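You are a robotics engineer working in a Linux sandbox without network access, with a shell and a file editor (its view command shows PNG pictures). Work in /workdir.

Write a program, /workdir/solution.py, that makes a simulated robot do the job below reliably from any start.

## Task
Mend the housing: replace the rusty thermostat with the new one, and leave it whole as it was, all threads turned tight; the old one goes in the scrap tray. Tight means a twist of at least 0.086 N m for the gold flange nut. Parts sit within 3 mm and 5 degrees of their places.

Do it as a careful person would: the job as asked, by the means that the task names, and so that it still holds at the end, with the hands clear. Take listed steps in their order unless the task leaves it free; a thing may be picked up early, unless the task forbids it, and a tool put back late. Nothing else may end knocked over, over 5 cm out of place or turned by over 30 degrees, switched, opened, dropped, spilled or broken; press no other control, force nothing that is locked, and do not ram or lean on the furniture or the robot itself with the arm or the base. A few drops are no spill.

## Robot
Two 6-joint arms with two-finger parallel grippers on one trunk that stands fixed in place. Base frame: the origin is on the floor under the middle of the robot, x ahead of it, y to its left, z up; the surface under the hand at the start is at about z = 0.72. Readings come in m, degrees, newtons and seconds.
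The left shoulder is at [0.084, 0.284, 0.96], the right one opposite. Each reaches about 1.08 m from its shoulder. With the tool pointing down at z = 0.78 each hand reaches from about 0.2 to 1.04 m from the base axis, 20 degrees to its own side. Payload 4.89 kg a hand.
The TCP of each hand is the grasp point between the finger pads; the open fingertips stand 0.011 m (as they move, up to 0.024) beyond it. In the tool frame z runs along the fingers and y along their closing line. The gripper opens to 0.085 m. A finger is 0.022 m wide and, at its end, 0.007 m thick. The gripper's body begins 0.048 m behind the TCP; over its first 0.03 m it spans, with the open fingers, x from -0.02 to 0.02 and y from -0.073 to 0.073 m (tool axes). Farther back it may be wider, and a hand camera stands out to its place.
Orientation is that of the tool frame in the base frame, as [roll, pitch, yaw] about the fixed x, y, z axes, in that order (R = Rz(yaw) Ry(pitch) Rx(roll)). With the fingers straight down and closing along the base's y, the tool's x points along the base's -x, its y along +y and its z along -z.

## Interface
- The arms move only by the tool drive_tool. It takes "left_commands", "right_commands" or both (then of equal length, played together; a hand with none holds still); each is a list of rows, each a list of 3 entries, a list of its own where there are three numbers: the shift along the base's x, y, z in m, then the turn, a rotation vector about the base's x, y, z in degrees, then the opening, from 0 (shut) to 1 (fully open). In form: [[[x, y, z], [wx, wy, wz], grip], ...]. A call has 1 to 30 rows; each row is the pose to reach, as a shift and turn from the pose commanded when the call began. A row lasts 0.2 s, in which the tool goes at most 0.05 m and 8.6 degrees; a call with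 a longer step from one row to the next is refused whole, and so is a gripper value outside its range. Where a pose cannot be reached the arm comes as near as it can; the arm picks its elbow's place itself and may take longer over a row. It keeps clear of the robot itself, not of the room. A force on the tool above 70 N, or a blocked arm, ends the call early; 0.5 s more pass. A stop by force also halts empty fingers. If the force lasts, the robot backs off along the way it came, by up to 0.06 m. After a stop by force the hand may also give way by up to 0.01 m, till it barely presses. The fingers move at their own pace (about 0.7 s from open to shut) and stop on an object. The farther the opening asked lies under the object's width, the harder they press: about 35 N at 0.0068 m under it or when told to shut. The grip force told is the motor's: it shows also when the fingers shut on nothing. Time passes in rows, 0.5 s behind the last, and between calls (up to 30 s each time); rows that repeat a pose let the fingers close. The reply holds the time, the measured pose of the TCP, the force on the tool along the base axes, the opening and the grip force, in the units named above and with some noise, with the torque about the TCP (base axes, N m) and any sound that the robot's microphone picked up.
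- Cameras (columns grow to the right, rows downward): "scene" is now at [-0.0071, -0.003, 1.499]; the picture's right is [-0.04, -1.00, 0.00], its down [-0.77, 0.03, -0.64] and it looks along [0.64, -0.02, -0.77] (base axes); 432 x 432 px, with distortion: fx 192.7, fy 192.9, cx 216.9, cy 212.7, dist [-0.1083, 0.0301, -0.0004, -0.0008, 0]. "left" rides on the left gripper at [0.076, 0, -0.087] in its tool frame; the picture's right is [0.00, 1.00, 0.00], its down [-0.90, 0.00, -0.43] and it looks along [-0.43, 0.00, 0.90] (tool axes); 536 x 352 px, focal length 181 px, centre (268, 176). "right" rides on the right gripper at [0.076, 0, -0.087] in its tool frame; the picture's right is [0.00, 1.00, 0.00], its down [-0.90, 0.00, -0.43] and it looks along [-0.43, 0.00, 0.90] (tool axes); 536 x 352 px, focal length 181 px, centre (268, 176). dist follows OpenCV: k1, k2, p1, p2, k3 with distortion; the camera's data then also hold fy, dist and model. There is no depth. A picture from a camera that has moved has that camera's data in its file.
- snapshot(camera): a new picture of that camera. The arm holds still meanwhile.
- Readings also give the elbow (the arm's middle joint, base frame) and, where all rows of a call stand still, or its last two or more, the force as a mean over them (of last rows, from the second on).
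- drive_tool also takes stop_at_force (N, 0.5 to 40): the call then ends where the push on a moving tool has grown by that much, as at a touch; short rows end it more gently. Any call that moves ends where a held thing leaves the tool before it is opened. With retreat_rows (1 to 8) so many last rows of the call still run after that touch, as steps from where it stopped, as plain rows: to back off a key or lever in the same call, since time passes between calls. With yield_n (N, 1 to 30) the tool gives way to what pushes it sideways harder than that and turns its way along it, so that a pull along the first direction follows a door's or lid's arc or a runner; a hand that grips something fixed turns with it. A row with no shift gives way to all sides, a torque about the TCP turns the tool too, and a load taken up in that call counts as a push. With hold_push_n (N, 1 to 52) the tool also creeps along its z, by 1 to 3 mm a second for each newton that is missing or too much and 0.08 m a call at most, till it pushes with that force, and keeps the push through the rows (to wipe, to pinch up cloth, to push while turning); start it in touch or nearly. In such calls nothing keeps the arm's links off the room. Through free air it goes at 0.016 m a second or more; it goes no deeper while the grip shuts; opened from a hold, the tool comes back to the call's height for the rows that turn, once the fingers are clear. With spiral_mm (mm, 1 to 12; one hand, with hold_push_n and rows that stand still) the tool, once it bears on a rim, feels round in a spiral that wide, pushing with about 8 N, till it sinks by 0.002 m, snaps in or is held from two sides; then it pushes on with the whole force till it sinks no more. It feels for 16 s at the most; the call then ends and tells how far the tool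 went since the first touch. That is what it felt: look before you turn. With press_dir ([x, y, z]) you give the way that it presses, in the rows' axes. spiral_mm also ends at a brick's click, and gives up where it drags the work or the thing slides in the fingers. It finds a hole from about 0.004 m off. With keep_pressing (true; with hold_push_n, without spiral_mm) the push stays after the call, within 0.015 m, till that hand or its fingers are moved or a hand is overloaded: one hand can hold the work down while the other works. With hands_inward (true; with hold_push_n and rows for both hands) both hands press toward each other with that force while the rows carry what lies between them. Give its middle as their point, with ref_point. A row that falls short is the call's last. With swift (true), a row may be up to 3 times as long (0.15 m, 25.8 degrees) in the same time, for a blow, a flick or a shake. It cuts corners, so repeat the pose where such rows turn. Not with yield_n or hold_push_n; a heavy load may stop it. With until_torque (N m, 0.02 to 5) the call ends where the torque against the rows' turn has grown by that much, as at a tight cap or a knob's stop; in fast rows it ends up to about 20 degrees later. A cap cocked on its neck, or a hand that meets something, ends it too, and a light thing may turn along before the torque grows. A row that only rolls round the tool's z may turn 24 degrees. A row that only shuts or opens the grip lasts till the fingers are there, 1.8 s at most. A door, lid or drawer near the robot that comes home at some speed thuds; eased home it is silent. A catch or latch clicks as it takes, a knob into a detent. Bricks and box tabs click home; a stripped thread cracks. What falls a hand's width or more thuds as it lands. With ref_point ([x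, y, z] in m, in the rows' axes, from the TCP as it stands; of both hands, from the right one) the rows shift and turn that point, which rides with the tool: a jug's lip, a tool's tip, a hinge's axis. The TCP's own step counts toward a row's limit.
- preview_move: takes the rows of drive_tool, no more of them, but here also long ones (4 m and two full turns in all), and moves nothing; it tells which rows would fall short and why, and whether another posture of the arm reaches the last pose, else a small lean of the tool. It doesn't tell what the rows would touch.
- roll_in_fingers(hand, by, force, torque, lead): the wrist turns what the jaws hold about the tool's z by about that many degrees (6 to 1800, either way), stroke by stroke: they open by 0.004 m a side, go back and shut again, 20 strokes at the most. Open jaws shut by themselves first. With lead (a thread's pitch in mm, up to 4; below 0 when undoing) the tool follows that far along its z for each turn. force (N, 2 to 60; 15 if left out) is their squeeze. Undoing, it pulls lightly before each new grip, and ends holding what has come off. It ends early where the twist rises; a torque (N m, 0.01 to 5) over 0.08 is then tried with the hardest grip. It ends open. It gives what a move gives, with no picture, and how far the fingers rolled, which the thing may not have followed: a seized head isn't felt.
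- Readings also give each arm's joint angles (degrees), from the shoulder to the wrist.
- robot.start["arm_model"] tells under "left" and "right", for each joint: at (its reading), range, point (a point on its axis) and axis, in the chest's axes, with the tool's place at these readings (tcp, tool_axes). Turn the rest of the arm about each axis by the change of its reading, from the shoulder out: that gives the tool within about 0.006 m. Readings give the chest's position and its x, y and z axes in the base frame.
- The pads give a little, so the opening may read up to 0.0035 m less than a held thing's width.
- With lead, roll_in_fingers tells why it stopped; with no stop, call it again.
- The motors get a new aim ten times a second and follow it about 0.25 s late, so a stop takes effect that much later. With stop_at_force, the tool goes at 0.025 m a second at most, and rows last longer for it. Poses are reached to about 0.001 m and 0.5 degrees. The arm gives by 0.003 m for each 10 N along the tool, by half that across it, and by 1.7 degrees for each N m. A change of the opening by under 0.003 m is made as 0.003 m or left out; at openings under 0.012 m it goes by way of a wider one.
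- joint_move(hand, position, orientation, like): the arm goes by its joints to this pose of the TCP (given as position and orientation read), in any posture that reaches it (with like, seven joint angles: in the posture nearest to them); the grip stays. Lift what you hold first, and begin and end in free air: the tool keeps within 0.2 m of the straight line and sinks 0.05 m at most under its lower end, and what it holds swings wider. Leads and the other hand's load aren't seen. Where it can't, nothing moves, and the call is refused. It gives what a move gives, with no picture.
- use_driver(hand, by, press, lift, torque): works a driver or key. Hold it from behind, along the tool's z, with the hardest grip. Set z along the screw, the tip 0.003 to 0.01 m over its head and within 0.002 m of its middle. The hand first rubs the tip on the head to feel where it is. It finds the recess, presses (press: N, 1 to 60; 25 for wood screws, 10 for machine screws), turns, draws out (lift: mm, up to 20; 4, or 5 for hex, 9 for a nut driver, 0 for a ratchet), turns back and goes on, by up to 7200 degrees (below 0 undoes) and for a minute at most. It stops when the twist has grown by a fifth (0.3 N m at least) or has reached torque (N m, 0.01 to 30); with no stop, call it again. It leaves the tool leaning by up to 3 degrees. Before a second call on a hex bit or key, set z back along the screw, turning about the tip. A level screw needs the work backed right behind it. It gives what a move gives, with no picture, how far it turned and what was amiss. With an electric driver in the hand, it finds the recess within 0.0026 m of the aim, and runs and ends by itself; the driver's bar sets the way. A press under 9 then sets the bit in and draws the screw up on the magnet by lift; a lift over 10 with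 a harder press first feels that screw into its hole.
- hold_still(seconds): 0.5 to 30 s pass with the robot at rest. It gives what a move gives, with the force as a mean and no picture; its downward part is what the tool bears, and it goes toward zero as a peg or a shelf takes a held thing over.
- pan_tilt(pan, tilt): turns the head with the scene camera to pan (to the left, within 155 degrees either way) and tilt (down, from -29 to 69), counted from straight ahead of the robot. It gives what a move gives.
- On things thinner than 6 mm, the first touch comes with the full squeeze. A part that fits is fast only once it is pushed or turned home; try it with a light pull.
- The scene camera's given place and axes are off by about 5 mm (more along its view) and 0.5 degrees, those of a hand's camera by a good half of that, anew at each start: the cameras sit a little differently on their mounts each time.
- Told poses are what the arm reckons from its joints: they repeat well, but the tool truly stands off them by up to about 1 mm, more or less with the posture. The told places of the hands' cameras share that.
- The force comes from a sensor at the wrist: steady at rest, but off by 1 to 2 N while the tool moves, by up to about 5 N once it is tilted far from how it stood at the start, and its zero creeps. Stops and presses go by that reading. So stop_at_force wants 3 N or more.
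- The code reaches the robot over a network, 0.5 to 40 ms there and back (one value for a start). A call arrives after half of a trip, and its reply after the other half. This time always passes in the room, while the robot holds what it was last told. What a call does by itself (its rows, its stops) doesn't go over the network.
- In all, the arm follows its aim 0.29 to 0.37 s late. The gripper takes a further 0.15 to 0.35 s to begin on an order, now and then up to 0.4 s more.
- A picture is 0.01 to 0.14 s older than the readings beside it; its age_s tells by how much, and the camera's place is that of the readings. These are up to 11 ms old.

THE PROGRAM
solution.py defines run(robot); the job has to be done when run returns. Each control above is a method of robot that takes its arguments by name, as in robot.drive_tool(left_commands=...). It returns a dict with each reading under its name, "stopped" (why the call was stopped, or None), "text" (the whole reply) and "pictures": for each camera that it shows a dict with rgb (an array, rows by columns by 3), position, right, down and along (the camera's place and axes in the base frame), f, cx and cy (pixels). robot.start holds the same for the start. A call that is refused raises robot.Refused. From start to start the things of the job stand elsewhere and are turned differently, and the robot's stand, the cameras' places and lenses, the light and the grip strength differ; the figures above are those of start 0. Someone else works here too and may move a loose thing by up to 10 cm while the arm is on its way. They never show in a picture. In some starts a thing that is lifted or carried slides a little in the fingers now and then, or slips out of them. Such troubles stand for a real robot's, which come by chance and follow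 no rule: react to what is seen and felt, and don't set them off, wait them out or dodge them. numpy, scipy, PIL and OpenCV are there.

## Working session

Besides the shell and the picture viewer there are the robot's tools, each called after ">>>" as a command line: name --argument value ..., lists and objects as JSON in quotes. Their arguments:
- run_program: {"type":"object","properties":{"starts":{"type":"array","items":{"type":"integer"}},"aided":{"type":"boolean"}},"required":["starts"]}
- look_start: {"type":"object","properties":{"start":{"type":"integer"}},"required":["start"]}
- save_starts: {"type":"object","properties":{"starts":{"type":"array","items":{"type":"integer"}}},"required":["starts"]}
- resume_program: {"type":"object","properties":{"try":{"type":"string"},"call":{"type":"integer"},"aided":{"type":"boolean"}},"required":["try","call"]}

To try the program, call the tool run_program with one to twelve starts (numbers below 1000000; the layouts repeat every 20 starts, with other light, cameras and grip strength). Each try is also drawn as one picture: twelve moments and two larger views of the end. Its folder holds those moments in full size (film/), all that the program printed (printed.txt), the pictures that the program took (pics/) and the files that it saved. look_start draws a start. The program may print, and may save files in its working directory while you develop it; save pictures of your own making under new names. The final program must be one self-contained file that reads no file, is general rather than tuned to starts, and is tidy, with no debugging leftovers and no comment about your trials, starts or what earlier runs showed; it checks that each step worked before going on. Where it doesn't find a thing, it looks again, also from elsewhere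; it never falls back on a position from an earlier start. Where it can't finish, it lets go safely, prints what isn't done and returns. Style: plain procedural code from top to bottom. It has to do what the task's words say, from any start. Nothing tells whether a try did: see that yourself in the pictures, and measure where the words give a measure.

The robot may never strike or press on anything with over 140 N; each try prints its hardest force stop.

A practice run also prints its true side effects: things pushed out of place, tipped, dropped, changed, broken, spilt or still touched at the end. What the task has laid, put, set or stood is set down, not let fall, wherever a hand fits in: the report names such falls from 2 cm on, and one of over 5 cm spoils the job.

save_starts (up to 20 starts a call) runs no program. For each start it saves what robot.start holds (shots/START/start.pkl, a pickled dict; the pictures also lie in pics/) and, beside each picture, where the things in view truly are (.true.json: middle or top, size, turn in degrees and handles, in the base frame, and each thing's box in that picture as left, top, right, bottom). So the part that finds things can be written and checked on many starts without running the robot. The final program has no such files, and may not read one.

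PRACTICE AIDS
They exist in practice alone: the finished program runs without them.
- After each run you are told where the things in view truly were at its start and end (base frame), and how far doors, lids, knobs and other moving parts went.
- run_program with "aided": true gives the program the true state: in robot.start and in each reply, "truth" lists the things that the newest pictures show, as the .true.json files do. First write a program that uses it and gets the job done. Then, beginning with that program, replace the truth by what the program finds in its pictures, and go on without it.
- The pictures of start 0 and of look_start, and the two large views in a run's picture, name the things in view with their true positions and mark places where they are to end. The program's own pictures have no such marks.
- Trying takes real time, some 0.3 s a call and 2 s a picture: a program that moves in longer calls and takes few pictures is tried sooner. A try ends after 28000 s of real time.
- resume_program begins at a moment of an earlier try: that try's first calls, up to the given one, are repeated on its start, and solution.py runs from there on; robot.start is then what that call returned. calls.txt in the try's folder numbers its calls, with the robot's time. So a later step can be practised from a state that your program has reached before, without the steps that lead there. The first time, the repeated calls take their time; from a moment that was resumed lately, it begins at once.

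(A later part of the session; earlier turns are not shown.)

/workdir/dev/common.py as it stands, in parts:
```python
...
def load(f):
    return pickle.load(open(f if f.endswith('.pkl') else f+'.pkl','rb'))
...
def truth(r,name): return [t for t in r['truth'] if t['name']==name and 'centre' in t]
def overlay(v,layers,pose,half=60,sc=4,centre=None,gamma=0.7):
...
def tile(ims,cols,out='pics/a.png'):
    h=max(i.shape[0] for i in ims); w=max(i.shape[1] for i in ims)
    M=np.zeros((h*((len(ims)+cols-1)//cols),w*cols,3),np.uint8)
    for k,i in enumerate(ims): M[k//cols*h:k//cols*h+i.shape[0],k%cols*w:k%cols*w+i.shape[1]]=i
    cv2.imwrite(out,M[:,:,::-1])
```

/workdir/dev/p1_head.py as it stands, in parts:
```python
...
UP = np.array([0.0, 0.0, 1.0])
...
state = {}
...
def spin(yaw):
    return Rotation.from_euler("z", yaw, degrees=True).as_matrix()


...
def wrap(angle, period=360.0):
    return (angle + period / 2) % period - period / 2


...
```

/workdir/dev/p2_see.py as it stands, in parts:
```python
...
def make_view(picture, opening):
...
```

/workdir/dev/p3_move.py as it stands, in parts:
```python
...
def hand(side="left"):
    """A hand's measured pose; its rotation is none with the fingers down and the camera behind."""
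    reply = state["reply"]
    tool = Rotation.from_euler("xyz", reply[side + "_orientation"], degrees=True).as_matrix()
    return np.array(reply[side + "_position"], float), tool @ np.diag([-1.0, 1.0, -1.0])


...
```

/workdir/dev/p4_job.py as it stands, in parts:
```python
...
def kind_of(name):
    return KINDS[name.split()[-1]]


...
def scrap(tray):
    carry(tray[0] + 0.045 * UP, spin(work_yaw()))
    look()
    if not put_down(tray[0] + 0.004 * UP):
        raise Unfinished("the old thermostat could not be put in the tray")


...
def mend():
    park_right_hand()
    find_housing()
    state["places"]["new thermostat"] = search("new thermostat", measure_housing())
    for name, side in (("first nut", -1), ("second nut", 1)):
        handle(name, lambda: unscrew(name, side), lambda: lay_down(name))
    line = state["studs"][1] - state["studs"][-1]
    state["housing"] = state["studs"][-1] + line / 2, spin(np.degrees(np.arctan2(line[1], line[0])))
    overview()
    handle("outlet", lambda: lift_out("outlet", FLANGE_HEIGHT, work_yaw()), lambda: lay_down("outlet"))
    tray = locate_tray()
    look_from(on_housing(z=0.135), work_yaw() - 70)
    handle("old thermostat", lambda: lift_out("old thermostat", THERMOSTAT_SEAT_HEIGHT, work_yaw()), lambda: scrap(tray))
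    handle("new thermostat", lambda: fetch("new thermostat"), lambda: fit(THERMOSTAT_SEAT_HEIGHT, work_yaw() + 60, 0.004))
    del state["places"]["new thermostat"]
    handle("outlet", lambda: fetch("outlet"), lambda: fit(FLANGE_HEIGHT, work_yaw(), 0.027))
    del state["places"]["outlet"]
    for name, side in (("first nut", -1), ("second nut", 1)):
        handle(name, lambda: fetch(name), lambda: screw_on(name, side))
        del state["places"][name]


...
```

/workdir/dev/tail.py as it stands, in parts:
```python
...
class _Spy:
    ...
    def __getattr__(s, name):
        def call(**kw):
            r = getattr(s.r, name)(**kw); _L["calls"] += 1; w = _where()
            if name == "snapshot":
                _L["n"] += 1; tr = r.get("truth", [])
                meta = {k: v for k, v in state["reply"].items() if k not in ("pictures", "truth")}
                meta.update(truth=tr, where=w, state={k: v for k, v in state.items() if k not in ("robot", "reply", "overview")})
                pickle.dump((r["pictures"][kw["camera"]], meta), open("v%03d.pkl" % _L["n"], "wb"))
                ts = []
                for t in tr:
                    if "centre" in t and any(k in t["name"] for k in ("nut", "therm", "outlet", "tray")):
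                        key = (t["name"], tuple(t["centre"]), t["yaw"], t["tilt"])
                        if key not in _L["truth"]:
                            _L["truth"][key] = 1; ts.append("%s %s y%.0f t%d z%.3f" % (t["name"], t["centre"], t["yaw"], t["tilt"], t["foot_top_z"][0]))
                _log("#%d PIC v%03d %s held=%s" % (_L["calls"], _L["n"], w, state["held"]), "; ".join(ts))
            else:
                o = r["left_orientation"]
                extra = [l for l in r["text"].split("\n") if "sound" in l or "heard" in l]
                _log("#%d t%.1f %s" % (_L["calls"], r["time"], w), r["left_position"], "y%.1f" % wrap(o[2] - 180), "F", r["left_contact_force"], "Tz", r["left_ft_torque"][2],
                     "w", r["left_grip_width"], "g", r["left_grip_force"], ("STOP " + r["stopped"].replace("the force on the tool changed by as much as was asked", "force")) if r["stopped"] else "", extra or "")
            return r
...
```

>>> run_program --starts '[5,6,7,8,9,10,11,12]' --aided true

```text
start 5: the program ran to its end; ended at 500 s after 250 calls; force stops 0; side effects: none; picture: runs/010_start5/film.png
truly, at the start (base frame, m): new thermostat middle [0.546, 0.08, 0.745], turned 113.0 degrees; coolant outlet middle [0.739, 0.077, 0.809], turned -135.0 degrees; gold flange nut middle [0.774, 0.112, 0.799], turned -135.0 degrees; gold flange nut middle [0.704, 0.042, 0.799], turned -135.0 degrees; scrap tray top [0.516, -0.149, 0.724], turned -139.0 degrees; piston middle [0.762, 0.27, 0.733], turned 135.0 degrees; inner pad middle [0.815, 0.322, 0.728], turned -45.0 degrees; dust boot middle [0.841, 0.186, 0.728], turned 135.0 degrees; outer pad middle [0.903, 0.234, 0.728], turned -43.0 degrees; green box inner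 wall middle [0.943, 0.309, 0.721], turned to -0.0 degrees (shut 90.0, open 0.0); green box left front ear middle [0.891, 0.435, 0.721], turned to -0.0 degrees (shut 90.0, open 0.0); leaflet middle [0.865, -0.229, 0.853], turned -135.0 degrees; green box wall top middle [0.962, 0.328, 0.721], turned to -0.0 degrees (shut 90.0, open 0.0); scrap tray middle [0.516, -0.149, 0.735], turned -139.0 degrees; grease tub middle [0.955, 0.137, 0.732], turned -135.0 degrees; green box front wall middle [0.981, 0.348, 0.721], turned to -0.0 degrees (shut 90.0, open 0.0)
truly, at the end (base frame, m): coolant outlet middle [0.739, 0.077, 0.809], turned -135.0 degrees; gold flange nut middle [0.774, 0.112, 0.799], turned -29.0 degrees; gold flange nut middle [0.704, 0.042, 0.799], turned -36.0 degrees; rusty thermostat middle [0.514, -0.148, 0.749], turned -135.0 degrees; scrap tray top [0.516, -0.149, 0.724], turned -139.0 degrees; scrap tray middle [0.516, -0.149, 0.735], turned -139.0 degrees; dust boot middle [0.841, 0.186, 0.728], turned 135.0 degrees; piston middle [0.762, 0.27, 0.733], turned 135.0 degrees; leaflet middle [0.865, -0.229, 0.853], turned -135.0 degrees; outer pad middle [0.903, 0.234, 0.728], turned -43.0 degrees; grease tub middle [0.955, 0.137, 0.732], turned -135.0 degrees; inner pad middle [0.815, 0.322, 0.728], turned -45.0 degrees
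truly, parts that move: green box inner wall turns from 90 (shut) to 0 (open) degrees: -0 at the start, -0 to -0 on the way, -0 at the end; green box left front ear turns from 90 (shut) to 0 (open) degrees: -0 at the start, -0 to -0 on the way, -0 at the end; green box wall top turns from 90 (shut) to 0 (open) degrees: -0 at the start, -0 to -0 on the way, -0 at the end; green box front wall turns from 90 (shut) to 0 (open) degrees: -0 at the start, -0 to -0 on the way, -0 at the end; green box right front ear turns from 90 (shut) to 0 (open) degrees: -0 at the start, -0 to -0 on the way, -0 at the end
t 500.4 calls 250 pics 43

start 6: the program ran to its end; ended at 512 s after 255 calls; force stops 0; side effects: none; picture: runs/010_start6/film.png
truly, at the start (base frame, m): new thermostat middle [0.51, 0.042, 0.745], turned -105.0 degrees; coolant outlet middle [0.668, 0.077, 0.809], turned -135.0 degrees; gold flange nut middle [0.704, 0.112, 0.799], turned -135.0 degrees; gold flange nut middle [0.633, 0.042, 0.799], turned -135.0 degrees; scrap tray top [0.459, -0.18, 0.724], turned -129.0 degrees; leaflet middle [0.738, -0.238, 0.853], turned -151.0 degrees; scrap tray middle [0.459, -0.18, 0.735], turned -129.0 degrees; piston middle [0.692, 0.27, 0.733], turned 135.0 degrees; inner pad middle [0.744, 0.322, 0.728], turned -45.0 degrees
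truly, at the end (base frame, m): coolant outlet middle [0.669, 0.076, 0.809], turned -135.0 degrees; gold flange nut middle [0.704, 0.112, 0.799], turned -34.0 degrees; gold flange nut middle [0.633, 0.042, 0.799], turned -34.0 degrees; rusty thermostat middle [0.461, -0.178, 0.749], turned -135.0 degrees; scrap tray top [0.459, -0.18, 0.724], turned -129.0 degrees; scrap tray middle [0.459, -0.18, 0.735], turned -129.0 degrees; dust boot middle [0.77, 0.186, 0.728], turned 135.0 degrees; leaflet middle [0.738, -0.238, 0.853], turned -151.0 degrees; piston middle [0.692, 0.27, 0.733], turned 135.0 degrees; outer pad middle [0.832, 0.234, 0.728], turned -43.0 degrees; grease tub middle [0.884, 0.137, 0.732], turned -135.0 degrees; inner pad middle [0.744, 0.322, 0.728], turned -45.0 degrees
truly, parts that move: green box inner wall turns from 90 (shut) to 0 (open) degrees: -0 at the start, -0 to -0 on the way, -0 at the end; green box wall top turns from 90 (shut) to 0 (open) degrees: -0 at the start, -0 to -0 on the way, -0 at the end; green box front wall turns from 90 (shut) to 0 (open) degrees: -0 at the start, -0 to -0 on the way, -0 at the end; green box right front ear turns from 90 (shut) to 0 (open) degrees: -0 at the start, -0 to -0 on the way, -0 at the end; green box left front ear turns from 90 (shut) to 0 (open) degrees: -0 at the start, -0 to -0 on the way, -0 at the end; green box left side turns from 90 (shut) to 0 (open) degrees: 0 at the start, 0 to 0 on the way, 0 at the end
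t 512.4 calls 255 pics 46

start 7: the program ran to its end; ended at 508 s after 247 calls; force stops 0; side effects: none; picture: runs/010_start7/film.png
truly, at the start (base frame, m): new thermostat middle [0.612, 0.231, 0.745], turned 59.0 degrees; coolant outlet middle [0.668, 0.148, 0.809], turned -135.0 degrees; gold flange nut middle [0.704, 0.183, 0.799], turned -135.0 degrees; gold flange nut middle [0.633, 0.112, 0.799], turned -135.0 degrees; scrap tray top [0.492, -0.038, 0.724], turned -177.0 degrees; scrap tray middle [0.492, -0.038, 0.735], turned -177.0 degrees; leaflet middle [0.824, -0.064, 0.853], turned -134.0 degrees; piston middle [0.692, 0.341, 0.733], turned 135.0 degrees; inner pad middle [0.744, 0.393, 0.728], turned -45.0 degrees; dust boot middle [0.77, 0.257, 0.728], turned 135.0 degrees; outer pad middle [0.832, 0.305, 0.728], turned -43.0 degrees; green box left front ear middle [0.82, 0.506, 0.721], turned to -0.0 degrees (shut 90.0, open 0.0); green box inner wall middle [0.872, 0.38, 0.721], turned to -0.0 degrees (shut 90.0, open 0.0)
truly, at the end (base frame, m): coolant outlet middle [0.669, 0.148, 0.809], turned -135.0 degrees; gold flange nut middle [0.704, 0.183, 0.799], turned -31.0 degrees; gold flange nut middle [0.633, 0.112, 0.799], turned -34.0 degrees; rusty thermostat middle [0.491, -0.041, 0.749], turned -135.0 degrees; scrap tray top [0.491, -0.039, 0.724], turned -177.0 degrees; scrap tray middle [0.491, -0.039, 0.735], turned -177.0 degrees; leaflet middle [0.824, -0.064, 0.853], turned -134.0 degrees; dust boot middle [0.77, 0.257, 0.728], turned 135.0 degrees; piston middle [0.692, 0.341, 0.733], turned 135.0 degrees; outer pad middle [0.832, 0.305, 0.728], turned -43.0 degrees; grease tub middle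 [0.884, 0.208, 0.732], turned -135.0 degrees; inner pad middle [0.744, 0.393, 0.728], turned -45.0 degrees
truly, parts that move: green box left front ear turns from 90 (shut) to 0 (open) degrees: -0 at the start, -0 to -0 on the way, -0 at the end; green box inner wall turns from 90 (shut) to 0 (open) degrees: -0 at the start, -0 to -0 on the way, -0 at the end; green box wall top turns from 90 (shut) to 0 (open) degrees: -0 at the start, -0 to -0 on the way, -0 at the end; green box front wall turns from 90 (shut) to 0 (open) degrees: -0 at the start, -0 to -0 on the way, -0 at the end; green box right front ear turns from 90 (shut) to 0 (open) degrees: -0 at the start, -0 to -0 on the way, -0 at the end
t 507.6 calls 247 pics 43

start 8: the program ran to its end; ended at 502 s after 246 calls; force stops 0; side effects: none; picture: runs/010_start8/film.png
truly, at the start (base frame, m): new thermostat middle [0.606, -0.033, 0.745], turned -147.0 degrees; coolant outlet middle [0.668, 0.077, 0.809], turned -135.0 degrees; gold flange nut middle [0.704, 0.112, 0.799], turned -135.0 degrees; gold flange nut middle [0.633, 0.042, 0.799], turned -135.0 degrees; scrap tray top [0.429, -0.064, 0.724], turned -176.0 degrees; piston middle [0.692, 0.27, 0.733], turned 135.0 degrees; leaflet middle [0.829, -0.251, 0.853], turned -133.0 degrees; inner pad middle [0.744, 0.322, 0.728], turned -45.0 degrees; dust boot middle [0.77, 0.186, 0.728], turned 135.0 degrees; scrap tray middle [0.429, -0.064, 0.735], turned -176.0 degrees; outer pad middle [0.832, 0.234, 0.728], turned -43.0 degrees; green box left front ear middle [0.82, 0.435, 0.721], turned to -0.0 degrees (shut 90.0, open 0.0); green box inner wall middle [0.872, 0.309, 0.721], turned to -0.0 degrees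 (shut 90.0, open 0.0); green box wall top middle [0.891, 0.328, 0.721], turned to -0.0 degrees (shut 90.0, open 0.0); green box front wall middle [0.91, 0.348, 0.721], turned to -0.0 degrees (shut 90.0, open 0.0); grease tub middle [0.884, 0.137, 0.732], turned -135.0 degrees
truly, at the end (base frame, m): coolant outlet middle [0.668, 0.077, 0.809], turned -135.0 degrees; gold flange nut middle [0.704, 0.112, 0.799], turned -32.0 degrees; gold flange nut middle [0.633, 0.042, 0.799], turned -35.0 degrees; rusty thermostat middle [0.428, -0.067, 0.749], turned -135.0 degrees; scrap tray top [0.429, -0.064, 0.724], turned -176.0 degrees; scrap tray middle [0.429, -0.064, 0.735], turned -176.0 degrees; dust boot middle [0.77, 0.186, 0.728], turned 135.0 degrees; piston middle [0.692, 0.27, 0.733], turned 135.0 degrees; outer pad middle [0.832, 0.234, 0.728], turned -43.0 degrees; grease tub middle [0.884, 0.137, 0.732], turned -135.0 degrees; leaflet middle [0.829, -0.251, 0.853], turned -133.0 degrees; inner pad middle [0.744, 0.322, 0.728], turned -45.0 degrees
truly, parts that move: green box left front ear turns from 90 (shut) to 0 (open) degrees: -0 at the start, -0 to -0 on the way, -0 at the end; green box inner wall turns from 90 (shut) to 0 (open) degrees: -0 at the start, -0 to -0 on the way, -0 at the end; green box wall top turns from 90 (shut) to 0 (open) degrees: -0 at the start, -0 to -0 on the way, -0 at the end; green box front wall turns from 90 (shut) to 0 (open) degrees: -0 at the start, -0 to -0 on the way, -0 at the end; green box right front ear turns from 90 (shut) to 0 (open) degrees: -0 at the start, -0 to -0 on the way, -0 at the end; green box left side turns from 90 (shut) to 0 (open) degrees: 0 at the start, 0 to 0 on the way, 0 at the end
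t 502.4 calls 246 pics 43

start 9: the program ran to its end; ended at 520 s after 255 calls; force stops 0; side effects: none; picture: runs/010_start9/film.png
truly, at the start (base frame, m): new thermostat middle [0.581, -0.012, 0.745], turned -62.0 degrees; coolant outlet middle [0.704, 0.112, 0.809], turned -135.0 degrees; gold flange nut middle [0.668, 0.077, 0.799], turned -135.0 degrees; scrap tray top [0.467, -0.102, 0.724], turned -145.0 degrees; piston middle [0.727, 0.305, 0.733], turned 135.0 degrees; leaflet middle [0.8, -0.076, 0.853], turned -128.0 degrees; inner pad middle [0.779, 0.358, 0.728], turned -45.0 degrees; scrap tray middle [0.467, -0.102, 0.735], turned -145.0 degrees; dust boot middle [0.805, 0.221, 0.728], turned 135.0 degrees; outer pad middle [0.868, 0.269, 0.728], turned -43.0 degrees; green box left front ear middle [0.856, 0.47, 0.721], turned to -0.0 degrees (shut 90.0, open 0.0)
truly, at the end (base frame, m): coolant outlet middle [0.704, 0.112, 0.809], turned -135.0 degrees; gold flange nut middle [0.739, 0.148, 0.799], turned -28.0 degrees; gold flange nut middle [0.668, 0.077, 0.799], turned -34.0 degrees; rusty thermostat middle [0.47, -0.103, 0.749], turned -135.0 degrees; scrap tray top [0.467, -0.103, 0.724], turned -145.0 degrees; leaflet middle [0.8, -0.076, 0.853], turned -128.0 degrees; scrap tray middle [0.467, -0.103, 0.735], turned -145.0 degrees; dust boot middle [0.805, 0.221, 0.728], turned 135.0 degrees; piston middle [0.727, 0.305, 0.733], turned 135.0 degrees; outer pad middle [0.868, 0.269, 0.728], turned -43.0 degrees; grease tub middle [0.919, 0.173, 0.732], turned -135.0 degrees; inner pad middle [0.779, 0.358, 0.728], turned -45.0 degrees
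truly, parts that move: green box left front ear turns from 90 (shut) to 0 (open) degrees: -0 at the start, -0 to -0 on the way, -0 at the end; green box inner wall turns from 90 (shut) to 0 (open) degrees: -0 at the start, -0 to -0 on the way, -0 at the end; green box wall top turns from 90 (shut) to 0 (open) degrees: -0 at the start, -0 to -0 on the way, -0 at the end; green box front wall turns from 90 (shut) to 0 (open) degrees: -0 at the start, -0 to -0 on the way, -0 at the end; green box right front ear turns from 90 (shut) to 0 (open) degrees: -0 at the start, -0 to -0 on the way, -0 at the end
t 520.2 calls 255 pics 43

start 10: the program ran to its end; ended at 324 s after 192 calls; force stops 0; side effects: ts outlet is still touched; picture: runs/010_start10/film.png
truly, at the start (base frame, m): new thermostat middle [0.543, 0.139, 0.745], turned 21.0 degrees; coolant outlet middle [0.633, 0.042, 0.809], turned -135.0 degrees; gold flange nut middle [0.668, 0.077, 0.799], turned -135.0 degrees; gold flange nut middle [0.598, 0.006, 0.799], turned -135.0 degrees; scrap tray top [0.431, -0.133, 0.724], turned -24.0 degrees; piston middle [0.656, 0.235, 0.733], turned 135.0 degrees; leaflet middle [0.769, -0.165, 0.853], turned -135.0 degrees; inner pad middle [0.708, 0.287, 0.728], turned -45.0 degrees; dust boot middle [0.735, 0.151, 0.728], turned 135.0 degrees; green box left front ear middle [0.785, 0.4, 0.721], turned to -0.0 degrees (shut 90.0, open 0.0); outer pad middle [0.797, 0.199, 0.728], turned -43.0 degrees; scrap tray middle [0.431, -0.133, 0.735], turned -24.0 degrees; green box inner wall middle [0.837, 0.274, 0.721], turned to -0.0 degrees (shut 90.0, open 0.0); green box wall top middle [0.856, 0.293, 0.721], turned to -0.0 degrees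 (shut 90.0, open 0.0); green box front wall middle [0.875, 0.312, 0.721], turned to -0.0 degrees (shut 90.0, open 0.0)
truly, at the end (base frame, m): new thermostat middle [0.633, 0.041, 0.773], turned 106.0 degrees; coolant outlet middle [0.53, 0.002, 0.984], turned -130.0 degrees; gold flange nut middle [0.617, 0.158, 0.725], turned -15.0 degrees; gold flange nut middle [0.541, -0.05, 0.725], turned -15.0 degrees; rusty thermostat middle [0.432, -0.129, 0.749], turned -135.0 degrees; scrap tray top [0.431, -0.133, 0.724], turned -24.0 degrees; scrap tray middle [0.431, -0.133, 0.735], turned -24.0 degrees; leaflet middle [0.769, -0.165, 0.853], turned -135.0 degrees; dust boot middle [0.735, 0.151, 0.728], turned 135.0 degrees; piston middle [0.656, 0.235, 0.733], turned 135.0 degrees; outer pad middle [0.797, 0.199, 0.728], turned -43.0 degrees; grease tub middle [0.849, 0.102, 0.732], turned -135.0 degrees; inner pad middle [0.708, 0.287, 0.728], turned -45.0 degrees
truly, parts that move: green box left front ear turns from 90 (shut) to 0 (open) degrees: -0 at the start, -0 to -0 on the way, -0 at the end; green box inner wall turns from 90 (shut) to 0 (open) degrees: -0 at the start, -0 to -0 on the way, -0 at the end; green box wall top turns from 90 (shut) to 0 (open) degrees: -0 at the start, -0 to -0 on the way, -0 at the end; green box front wall turns from 90 (shut) to 0 (open) degrees: -0 at the start, -0 to -0 on the way, -0 at the end; green box right front ear turns from 90 (shut) to 0 (open) degrees: -0 at the start, -0 to -0 on the way, -0 at the end
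Not done: Unfinished('the outlet would not go in')
t 323.6 calls 192 pics 33

start 11: the program ran to its end; ended at 528 s after 265 calls; force stops 0; side effects: none; picture: runs/010_start11/film.png
truly, at the start (base frame, m): new thermostat middle [0.577, -0.127, 0.745], turned -158.0 degrees; coolant outlet middle [0.668, 0.006, 0.809], turned -135.0 degrees; gold flange nut middle [0.704, 0.042, 0.799], turned -135.0 degrees; gold flange nut middle [0.633, -0.029, 0.799], turned -135.0 degrees; scrap tray top [0.444, -0.025, 0.724], turned -132.0 degrees; leaflet middle [0.796, -0.224, 0.853], turned -120.0 degrees; inner pad middle [0.744, 0.252, 0.728], turned -45.0 degrees; piston middle [0.692, 0.199, 0.733], turned 135.0 degrees; green box left front ear middle [0.82, 0.364, 0.721], turned to -0.0 degrees (shut 90.0, open 0.0); dust boot middle [0.77, 0.115, 0.728], turned 135.0 degrees; outer pad middle [0.832, 0.163, 0.728], turned -43.0 degrees; green box inner wall middle [0.872, 0.238, 0.721], turned to -0.0 degrees (shut 90.0, open 0.0); green box wall top middle [0.891, 0.257, 0.721], turned to -0.0 degrees (shut 90.0, open 0.0)
truly, at the end (base frame, m): coolant outlet middle [0.668, 0.006, 0.809], turned -135.0 degrees; gold flange nut middle [0.704, 0.042, 0.799], turned -30.0 degrees; gold flange nut middle [0.633, -0.029, 0.799], turned -31.0 degrees; rusty thermostat middle [0.443, -0.026, 0.749], turned -135.0 degrees; scrap tray top [0.444, -0.025, 0.724], turned -132.0 degrees; scrap tray middle [0.444, -0.025, 0.735], turned -132.0 degrees; leaflet middle [0.796, -0.224, 0.853], turned -120.0 degrees; dust boot middle [0.77, 0.115, 0.728], turned 135.0 degrees; piston middle [0.692, 0.199, 0.733], turned 135.0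 degrees; outer pad middle [0.832, 0.163, 0.728], turned -43.0 degrees; grease tub middle [0.884, 0.066, 0.732], turned -135.0 degrees; inner pad middle [0.744, 0.252, 0.728], turned -45.0 degrees
truly, parts that move: green box left front ear turns from 90 (shut) to 0 (open) degrees: -0 at the start, -0 to -0 on the way, -0 at the end; green box inner wall turns from 90 (shut) to 0 (open) degrees: -0 at the start, -0 to -0 on the way, -0 at the end; green box wall top turns from 90 (shut) to 0 (open) degrees: -0 at the start, -0 to -0 on the way, -0 at the end; green box front wall turns from 90 (shut) to 0 (open) degrees: -0 at the start, -0 to -0 on the way, -0 at the end; green box right front ear turns from 90 (shut) to 0 (open) degrees: -0 at the start, -0 to -0 on the way, -0 at the end
t 528.4 calls 265 pics 49

start 12: the program ran to its end; ended at 517 s after 271 calls; force stops 0; side effects: none; picture: runs/010_start12/film.png
truly, at the start (base frame, m): new thermostat middle [0.659, -0.006, 0.745], turned 84.0 degrees; coolant outlet middle [0.739, 0.148, 0.809], turned -135.0 degrees; gold flange nut middle [0.774, 0.183, 0.799], turned -135.0 degrees; gold flange nut middle [0.704, 0.112, 0.799], turned -135.0 degrees; scrap tray top [0.542, -0.117, 0.724], turned -142.0 degrees; scrap tray middle [0.542, -0.117, 0.735], turned -142.0 degrees; piston middle [0.762, 0.341, 0.733], turned 135.0 degrees; inner pad middle [0.815, 0.393, 0.728], turned -45.0 degrees; dust boot middle [0.841, 0.257, 0.728], turned 135.0 degrees; outer pad middle [0.903, 0.305, 0.728], turned -43.0 degrees; leaflet middle [0.864, -0.213, 0.853], turned -129.0 degrees; green box inner wall middle [0.943, 0.38, 0.721], turned to -0.0 degrees (shut 90.0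, open 0.0); green box left front ear middle [0.891, 0.506, 0.721], turned to -0.0 degrees (shut 90.0, open 0.0); green box wall top middle [0.962, 0.399, 0.721], turned to -0.0 degrees (shut 90.0, open 0.0); grease tub middle [0.955, 0.208, 0.732], turned -135.0 degrees; green box front wall middle [0.981, 0.418, 0.721], turned to -0.0 degrees (shut 90.0, open 0.0)
truly, at the end (base frame, m): coolant outlet middle [0.739, 0.148, 0.809], turned -135.0 degrees; gold flange nut middle [0.774, 0.183, 0.799], turned -32.0 degrees; gold flange nut middle [0.704, 0.112, 0.799], turned -33.0 degrees; rusty thermostat middle [0.54, -0.119, 0.749], turned -135.0 degrees; scrap tray top [0.542, -0.117, 0.724], turned -142.0 degrees; scrap tray middle [0.542, -0.117, 0.735], turned -142.0 degrees; dust boot middle [0.841, 0.257, 0.728], turned 135.0 degrees; piston middle [0.762, 0.341, 0.733], turned 135.0 degrees; outer pad middle [0.903, 0.305, 0.728], turned -43.0 degrees; grease tub middle [0.955, 0.208, 0.732], turned -135.0 degrees; inner pad middle [0.815, 0.393, 0.728], turned -45.0 degrees; leaflet middle [0.864, -0.213, 0.853], turned -129.0 degrees
truly, parts that move: green box inner wall turns from 90 (shut) to 0 (open) degrees: -0 at the start, -0 to -0 on the way, -0 at the end; green box left front ear turns from 90 (shut) to 0 (open) degrees: -0 at the start, -0 to -0 on the way, -0 at the end; green box wall top turns from 90 (shut) to 0 (open) degrees: -0 at the start, -0 to -0 on the way, -0 at the end; green box front wall turns from 90 (shut) to 0 (open) degrees: -0 at the start, -0 to -0 on the way, -0 at the end; green box right front ear turns from 90 (shut) to 0 (open) degrees: -0 at the start, -0 to -0 on the way, -0 at the end
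t 517.0 calls 271 pics 52
```

```bash
cd /workdir; cat > dev/inhand.py <<'E'
# in-hand truth offsets and moves of things, per run
from common import *
NAMES={'first nut':'gold flange nut','second nut':'gold flange nut','outlet':'coolant outlet','old thermostat':'rusty thermostat','new thermostat':'new thermostat'}
GR={'nut':0.0272-0.0055,'outlet':0.055-0.029,'thermostat':0.067-0.0255}
for d in sys.argv[1:]:
    out=[]
    for f in sorted(glob.glob(d+'/v*.pkl')):
        p,r=load(f); h=r['state']['held']
        if not h: continue
        tcp=np.array(r['left_position']); yaw=r['left_orientation'][2]-180
        ts=truth(r,NAMES[h])
        if not ts: continue
        t=min(ts,key=lambda t:np.linalg.norm(t['centre']-tcp))
        e=(t['centre']-tcp)@spin(yaw)*1000+[0,0,1000*GR[h.split()[-1]]]
        dy=wrap(t['yaw']-yaw-90,{'nut':60,'outlet':180,'thermostat':120}[h.split()[-1]])
        if np.abs(e).max()>1.6 or t['tilt']>1 or abs(dy)>2.5: out.append('%s %s %s d%s t%d y%.0f'%(f[-8:-4],h,r['where'].replace('handle>',''),np.round(e,1),t['tilt'],dy))
    print(d,*out,sep='\n    ')
E
python3 dev/inhand.py runs/009_start* runs/010_start*; grep -c "seat>lower" runs/010_start*/log.txt; grep -h "STOP" runs/010_start*/log.txt | sed 's/.*STOP//' | sed 's/row [0-9]*/row N/' | sort | uniq -c | sort -rn | cut -c1-330| head; grep -h "sound\|heard" runs/010_start*/log.txt | head -5
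```

```text
runs/009_start1
    v020 old thermostat lift_out>look d[-1.1  0.1 -0.4] t0 y-60
    v021 old thermostat scrap>look d[-0.1  0.3 -0.5] t0 y-60
    v040 second nut fetch>look d[-2.1  0.  -0.4] t0 y0
runs/009_start2
    v020 old thermostat lift_out>look d[-0.3 -0.  -1.1] t0 y-60
    v021 old thermostat scrap>look d[-0.4  0.5 -0.8] t0 y-60
runs/009_start3
    v007 first nut lay_down>look d[-2.  -0.1  1.3] t0 y0
    v020 old thermostat lift_out>look d[ 0.9 -0.1  1. ] t0 y-60
    v021 old thermostat scrap>look d[ 0.4 -0.4  0.9] t0 y-60
    v041 second nut screw_on>seat>look d[-1.   0.3  2. ] t0 y0
runs/009_start4
    v020 old thermostat lift_out>look d[ 1.6 -0.2 -0.4] t0 y-60
    v021 old thermostat scrap>look d[ 1.8 -0.7 -0.3] t0 y-60
runs/010_start10
    v015 outlet lay_down>look d[-0.1  0.1 -2.5] t0 y-5
    v020 old thermostat lift_out>look d[ 0.3  0.1 -1. ] t0 y-60
    v021 old thermostat scrap>look d[ 0.7  0.  -1.1] t0 y-60
    v031 outlet fit>seat>look d[ 0.7 -0.3 -0.6] t0 y5
runs/010_start11
    v026 old thermostat lift_out>look d[-0.1 -0.1  0.1] t0 y-60
    v027 old thermostat scrap>look d[-0.2  0.5  0. ] t0 y-60
runs/010_start12
    v020 old thermostat lift_out>look d[-0.7 -0.1 -1.2] t0 y-60
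    v021 old thermostat scrap>look d[ 0.6 -0.2 -0.4] t0 y-60
    v040 outlet fit>seat>look d[ 0.4 -0.2 -1.8] t0 y-0
runs/010_start5
    v006 first nut unscrew>look d[-2.1  0.2  1. ] t0 y0
    v007 first nut lay_down>look d[-1.8 -0.4  1.6] t0 y-0
    v010 second nut lay_down>look d[-2.   0.6  0.9] t1 y0
    v020 old thermostat lift_out>look d[-0.4 -0.4  0.5] t0 y60
    v021 old thermostat scrap>look d[0.1 0.1 1. ] t0 y60
    v026 new thermostat fit>seat>look d[ 0.3  0.5 -0.3] t0 y-5
runs/010_start6
    v007 first nut lay_down>look d[-1.8  0.2  1.1] t0 y-0
    v020 old thermostat lift_out>look d[-0.1  0.  -0.2] t0 y60
    v021 old thermostat scrap>look d[0.1 0.1 0. ] t0 y60
runs/010_start7
    v020 old thermostat lift_out>look d[-0.1  0.3  0.9] t0 y-60
    v021 old thermostat scrap>look d[-0.1 -0.2  0.5] t0 y-60
    v025 new thermostat fetch>look d[-0.6 -0.   0.9] t0 y3
    v026 new thermostat fit>seat>look d[ 0.  -0.3  0.1] t0 y3
runs/010_start8
    v020 old thermostat lift_out>look d[ 0.1 -0.6 -1.8] t0 y-60
    v021 old thermostat scrap>look d[-0.3 -0.7 -1.7] t0 y-60
    v026 new thermostat fit>seat>look d[-0.3 -0.4 -1.8] t0 y-1
    v040 second nut fetch>look d[-0.6 -0.5 -1.7] t1 y-1
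    v041 second nut screw_on>seat>look d[-0.6 -0.5 -2. ] t1 y-0
runs/010_start9
    v020 old thermostat lift_out>look d[-0.6 -0.6  0.7] t0 y60
    v021 old thermostat scrap>look d[-1.3  0.   0.5] t0 y60
runs/010_start10/log.txt:14
runs/010_start11/log.txt:4
runs/010_start12/log.txt:4
runs/010_start5/log.txt:4
runs/010_start6/log.txt:4
runs/010_start7/log.txt:4
runs/010_start8/log.txt:4
runs/010_start9/log.txt:4
     82  stopped in row N (left hand): force; the commanded pose now lies on the row's line, as far along as the tool got 
     15  stopped in row N (left hand): the torque grew by the amount asked; the commanded pose is now the measured one 
      2  stopped in row N (left hand): the held thing left the tool; the commanded pose is now the measured one 
```

```bash
cd /workdir; grep -n "held=outlet" runs/010_start10/log.txt | cut -c1-150; tail -48 runs/010_start10/log.txt | sed 's/STOP.*/STOP/; s/handle>//' | cut -c1-150 | head -24
```

```text
105:#95 PIC v014 handle>lift_out>look held=outlet coolant outlet [0.633, 0.042, 0.846] y-135 t0 z0.817
108:#97 PIC v015 handle>lay_down>look held=outlet coolant outlet [0.449, 0.034, 0.767] y-140 t0 z0.738
168:#148 PIC v030 handle>fetch>look held=outlet coolant outlet [0.45, 0.033, 0.759] y-140 t0 z0.730
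170:#150 PIC v031 handle>fit>seat>look held=outlet coolant outlet [0.633, 0.041, 0.846] y-130 t0 z0.816
#146 t279.8 fetch>shut_on [0.4494, 0.0333, 0.7755] y-50.0 F [0.0, -0.1, -0.3] Tz 0.02 w 0.0329 g 29.5  
#147 t280.6 fetch [0.4493, 0.0334, 0.785] y-50.0 F [-0.1, -0.8, -2.0] Tz 0.0 w 0.0329 g 30.0  
#148 PIC v030 fetch>look held=outlet coolant outlet [0.45, 0.033, 0.759] y-140 t0 z0.730
#149 t283.4 fit>seat>carry>travel [0.6327, 0.0417, 0.8726] y-45.3 F [-0.3, 0.0, -0.6] Tz 0.02 w 0.0329 g 29.6  
#150 PIC v031 fit>seat>look held=outlet coolant outlet [0.633, 0.041, 0.846] y-130 t0 z0.816
#151 t284.3 fit>seat [0.6329, 0.0416, 0.8655] y-45.3 F [-0.3, -0.1, -1.3] Tz 0.01 w 0.0329 g 29.9  
#152 t285.5 fit>seat>lower [0.6335, 0.0415, 0.8618] y-45.3 F [0.1, -0.2, 0.3] Tz 0.0 w 0.0329 g 30.2 STOP
#153 t286.4 fit>seat [0.6334, 0.0413, 0.8656] y-45.3 F [0.2, 0.1, -1.9] Tz 0.02 w 0.0329 g 29.9  
#154 t287.3 fit>seat [0.6344, 0.0422, 0.8654] y-45.3 F [-0.2, -0.7, -1.9] Tz 0.01 w 0.0329 g 29.4  
#155 t288.5 fit>seat>lower [0.6346, 0.0419, 0.8616] y-45.3 F [0.3, -0.7, 0.3] Tz 0.0 w 0.0329 g 29.5 STOP
#156 t289.3 fit>seat [0.6344, 0.0417, 0.8653] y-45.3 F [0.3, -0.3, -0.8] Tz -0.02 w 0.0329 g 29.8  
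#157 t290.2 fit>seat [0.6334, 0.0429, 0.865] y-45.3 F [-0.5, -0.7, -1.0] Tz 0.0 w 0.0329 g 29.5  
#158 t291.4 fit>seat>lower [0.6334, 0.0429, 0.8621] y-45.3 F [-0.3, -0.5, -0.4] Tz 0.03 w 0.0329 g 30.0 STOP
#159 t292.3 fit>seat [0.6334, 0.0429, 0.8659] y-45.3 F [0.8, -0.6, -1.3] Tz 0.02 w 0.0329 g 29.9  
#160 t293.2 fit>seat [0.6322, 0.0428, 0.8654] y-45.3 F [-0.1, -0.7, -1.4] Tz 0.01 w 0.0329 g 29.7  
#161 t294.3 fit>seat>lower [0.6321, 0.0426, 0.862] y-45.3 F [-0.4, -0.7, 0.3] Tz 0.01 w 0.0329 g 30.1 STOP
#162 t295.2 fit>seat [0.6324, 0.0426, 0.8658] y-45.3 F [-0.2, -0.3, -1.0] Tz 0.01 w 0.0329 g 29.8  
#163 t296.1 fit>seat [0.6323, 0.0416, 0.8654] y-45.3 F [-0.8, -0.8, -1.6] Tz 0.01 w 0.0329 g 29.4  
#164 t297.2 fit>seat>lower [0.6319, 0.0416, 0.8616] y-45.3 F [-0.3, -0.3, -0.3] Tz 0.04 w 0.0329 g 29.4 STOP
#165 t298.1 fit>seat [0.6319, 0.0414, 0.8655] y-45.3 F [0.1, 0.0, -2.0] Tz 0.01 w 0.0329 g 29.8  
#166 t299.0 fit>seat [0.6328, 0.0402, 0.8653] y-45.3 F [0.5, -0.2, -1.4] Tz 0.03 w 0.0329 g 29.6  
#167 t300.2 fit>seat>lower [0.6329, 0.0404, 0.8617] y-45.3 F [0.7, -0.5, 0.1] Tz 0.03 w 0.0329 g 29.6 STOP
#168 t301.1 fit>seat [0.633, 0.0402, 0.8657] y-45.3 F [0.8, -0.6, -1.8] Tz 0.0 w 0.0329 g 29.9  
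#169 t301.9 fit>seat [0.6339, 0.0412, 0.8653] y-45.3 F [0.6, -0.5, -1.5] Tz 0.0 w 0.0329 g 30.0  
```

```bash
cd /workdir; for f in $(grep -l "held thing left" runs/010_start*/log.txt); do echo $f; grep -B4 -A9 "held thing left" $f | sed 's/STOP stopped in \(row [0-9]*\).*: \(.\{12\}\).*/STOP \1 \2/; s/handle>//; s/look_from>//' | cut -c1-190; done
```

```text
runs/010_start11/log.txt
#78 t194.4 unscrew [0.7036, 0.0415, 0.8455] y-44.7 F [-0.6, 0.0, 0.0] Tz 0.01 w 0.0128 g 23.5  
#79 PIC v009 unscrew>look held=second nut gold flange nut [0.704, 0.041, 0.824] y-15 t0 z0.819
   = free_spot outlet [0.548  0.0825 0.7202]
   = free_spot second nut [0.652  0.1225 0.7202]
#80 t196.5 lay_down>carry>travel [0.6521, 0.1226, 0.7673] y-44.8 F [0.1, 0.2, 1.2] Tz 0.02 w 0.0 g 17.6 STOP row 6 the held thi
#81 PIC v010 look held=None gold flange nut [0.652, 0.123, 0.725] y-15 t0 z0.720
#82 t198.2 travel [0.652, 0.1226, 0.8906] y-44.8 F [-0.3, -0.2, 0.0] Tz 0.0 w 0.0 g 17.2  
#83 PIC v011 look held=None 
#84 t200.0 travel [0.6521, 0.1225, 0.8907] y34.9 F [-0.3, -0.1, -0.5] Tz -0.01 w 0.0 g 17.8  
#85 PIC v012 look held=None 
#86 t202.4 fetch>locate>travel [0.6524, 0.1223, 0.8076] y25.1 F [-0.1, -0.1, 1.1] Tz 0.0 w 0.026 g 0.1  
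#87 PIC v013 fetch>locate>look held=None 
#88 t204.0 fetch>locate [0.6523, 0.123, 0.7877] y-44.9 F [0.1, 0.2, 0.7] Tz 0.02 w 0.026 g 0.0  
#89 PIC v014 fetch>locate>look held=None 
runs/010_start12/log.txt
#147 t266.0 fetch [0.6438, 0.2439, 0.7758] y-45.9 F [0.1, 0.0, 0.4] Tz 0.02 w 0.0422 g 0.0  
#148 t267.2 fetch>shut_on [0.6437, 0.2439, 0.7759] y-45.9 F [0.3, 0.1, 0.4] Tz 0.01 w 0.0327 g 23.7  
#149 t268.1 fetch [0.6435, 0.2437, 0.7858] y-45.9 F [0.4, 0.3, -1.2] Tz 0.02 w 0.0327 g 23.9  
#150 PIC v030 fetch>look held=outlet coolant outlet [0.643, 0.244, 0.759] y-135 t0 z0.730
#151 t269.9 fit>seat>carry>travel [0.6922, 0.1952, 0.8734] y-45.2 F [0.4, -0.8, -0.4] Tz 0.01 w 0.0 g 18.9 STOP row 6 the held thi
#152 PIC v031 look held=None coolant outlet [0.637, 0.249, 0.749] y-126 t0 z0.720
#153 t270.9 travel [0.6922, 0.1956, 0.8906] y-45.1 F [0.1, -0.3, -1.1] Tz 0.0 w 0.0 g 19.6  
#154 PIC v032 look held=None 
#155 t272.6 travel [0.6921, 0.1955, 0.8906] y35.4 F [-0.3, -0.2, -0.4] Tz 0.01 w 0.0 g 19.7  
#156 PIC v033 look held=None 
#157 t274.8 fetch>locate>travel [0.6923, 0.1953, 0.8405] y25.0 F [0.1, 0.1, 0.0] Tz 0.02 w 0.0521 g 0.0  
#158 PIC v034 fetch>locate>look held=None 
#159 t276.2 fetch>locate [0.6924, 0.1955, 0.8212] y-45.0 F [-0.4, 0.0, -0.2] Tz 0.03 w 0.0521 g 0.0  
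#160 PIC v035 fetch>locate>look held=None 
```

```bash
cd /workdir; cat >> dev/common.py <<'E'
exec(open('/workdir/dev/p3_move.py').read()); exec(open('/workdir/dev/p4_job.py').read())
NAMES={'first nut':'gold flange nut','second nut':'gold flange nut','outlet':'coolant outlet','old thermostat':'rusty thermostat','new thermostat':'new thermostat'}
def restore(f):
    p,r=load(f); state.clear(); state.update(r['state']); state['reply']=r
    v=make_view(p,r['left_grip_width']); v['rgb']=p['rgb']; v['r']=r; v['file']=f
    return v
def pics(pattern,where=None,held=None):
    for f in sorted(glob.glob(pattern)):
        r=load(f)[1]
        if (where is None or any(w in r['where'] for w in where.split('|'))) and (held is None or (r['state']['held'] or '').endswith(held)): yield f
E
cat > dev/t7.py <<'E'
from common import *
ims=[]
for held,half in (('nut',22),('new thermostat',55),('outlet',88)):
    for f in list(pics('runs/010_start*/v*.pkl','seat',held))[::2 if held=='nut' else 1][:8]:
        v=restore(f); name=state['held']; k=kind_of(name); P,R=hand()
        pose=(P-k['grip']*UP,R@spin(90))
        im=overlay(v,k['layers'],pose,half=half,sc=200/half/1.0 if False else 4,centre=P-(k['grip']-{22:0.006,55:0.035,88:0.02}[half])*UP)
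        ims.append(cv2.resize(im,(300,300),interpolation=cv2.INTER_AREA))
tile(ims[0:6]+ims[8:14]+ims[16:22],6)
E
python3 dev/t7.py && echo ok
```

```text
ok
```

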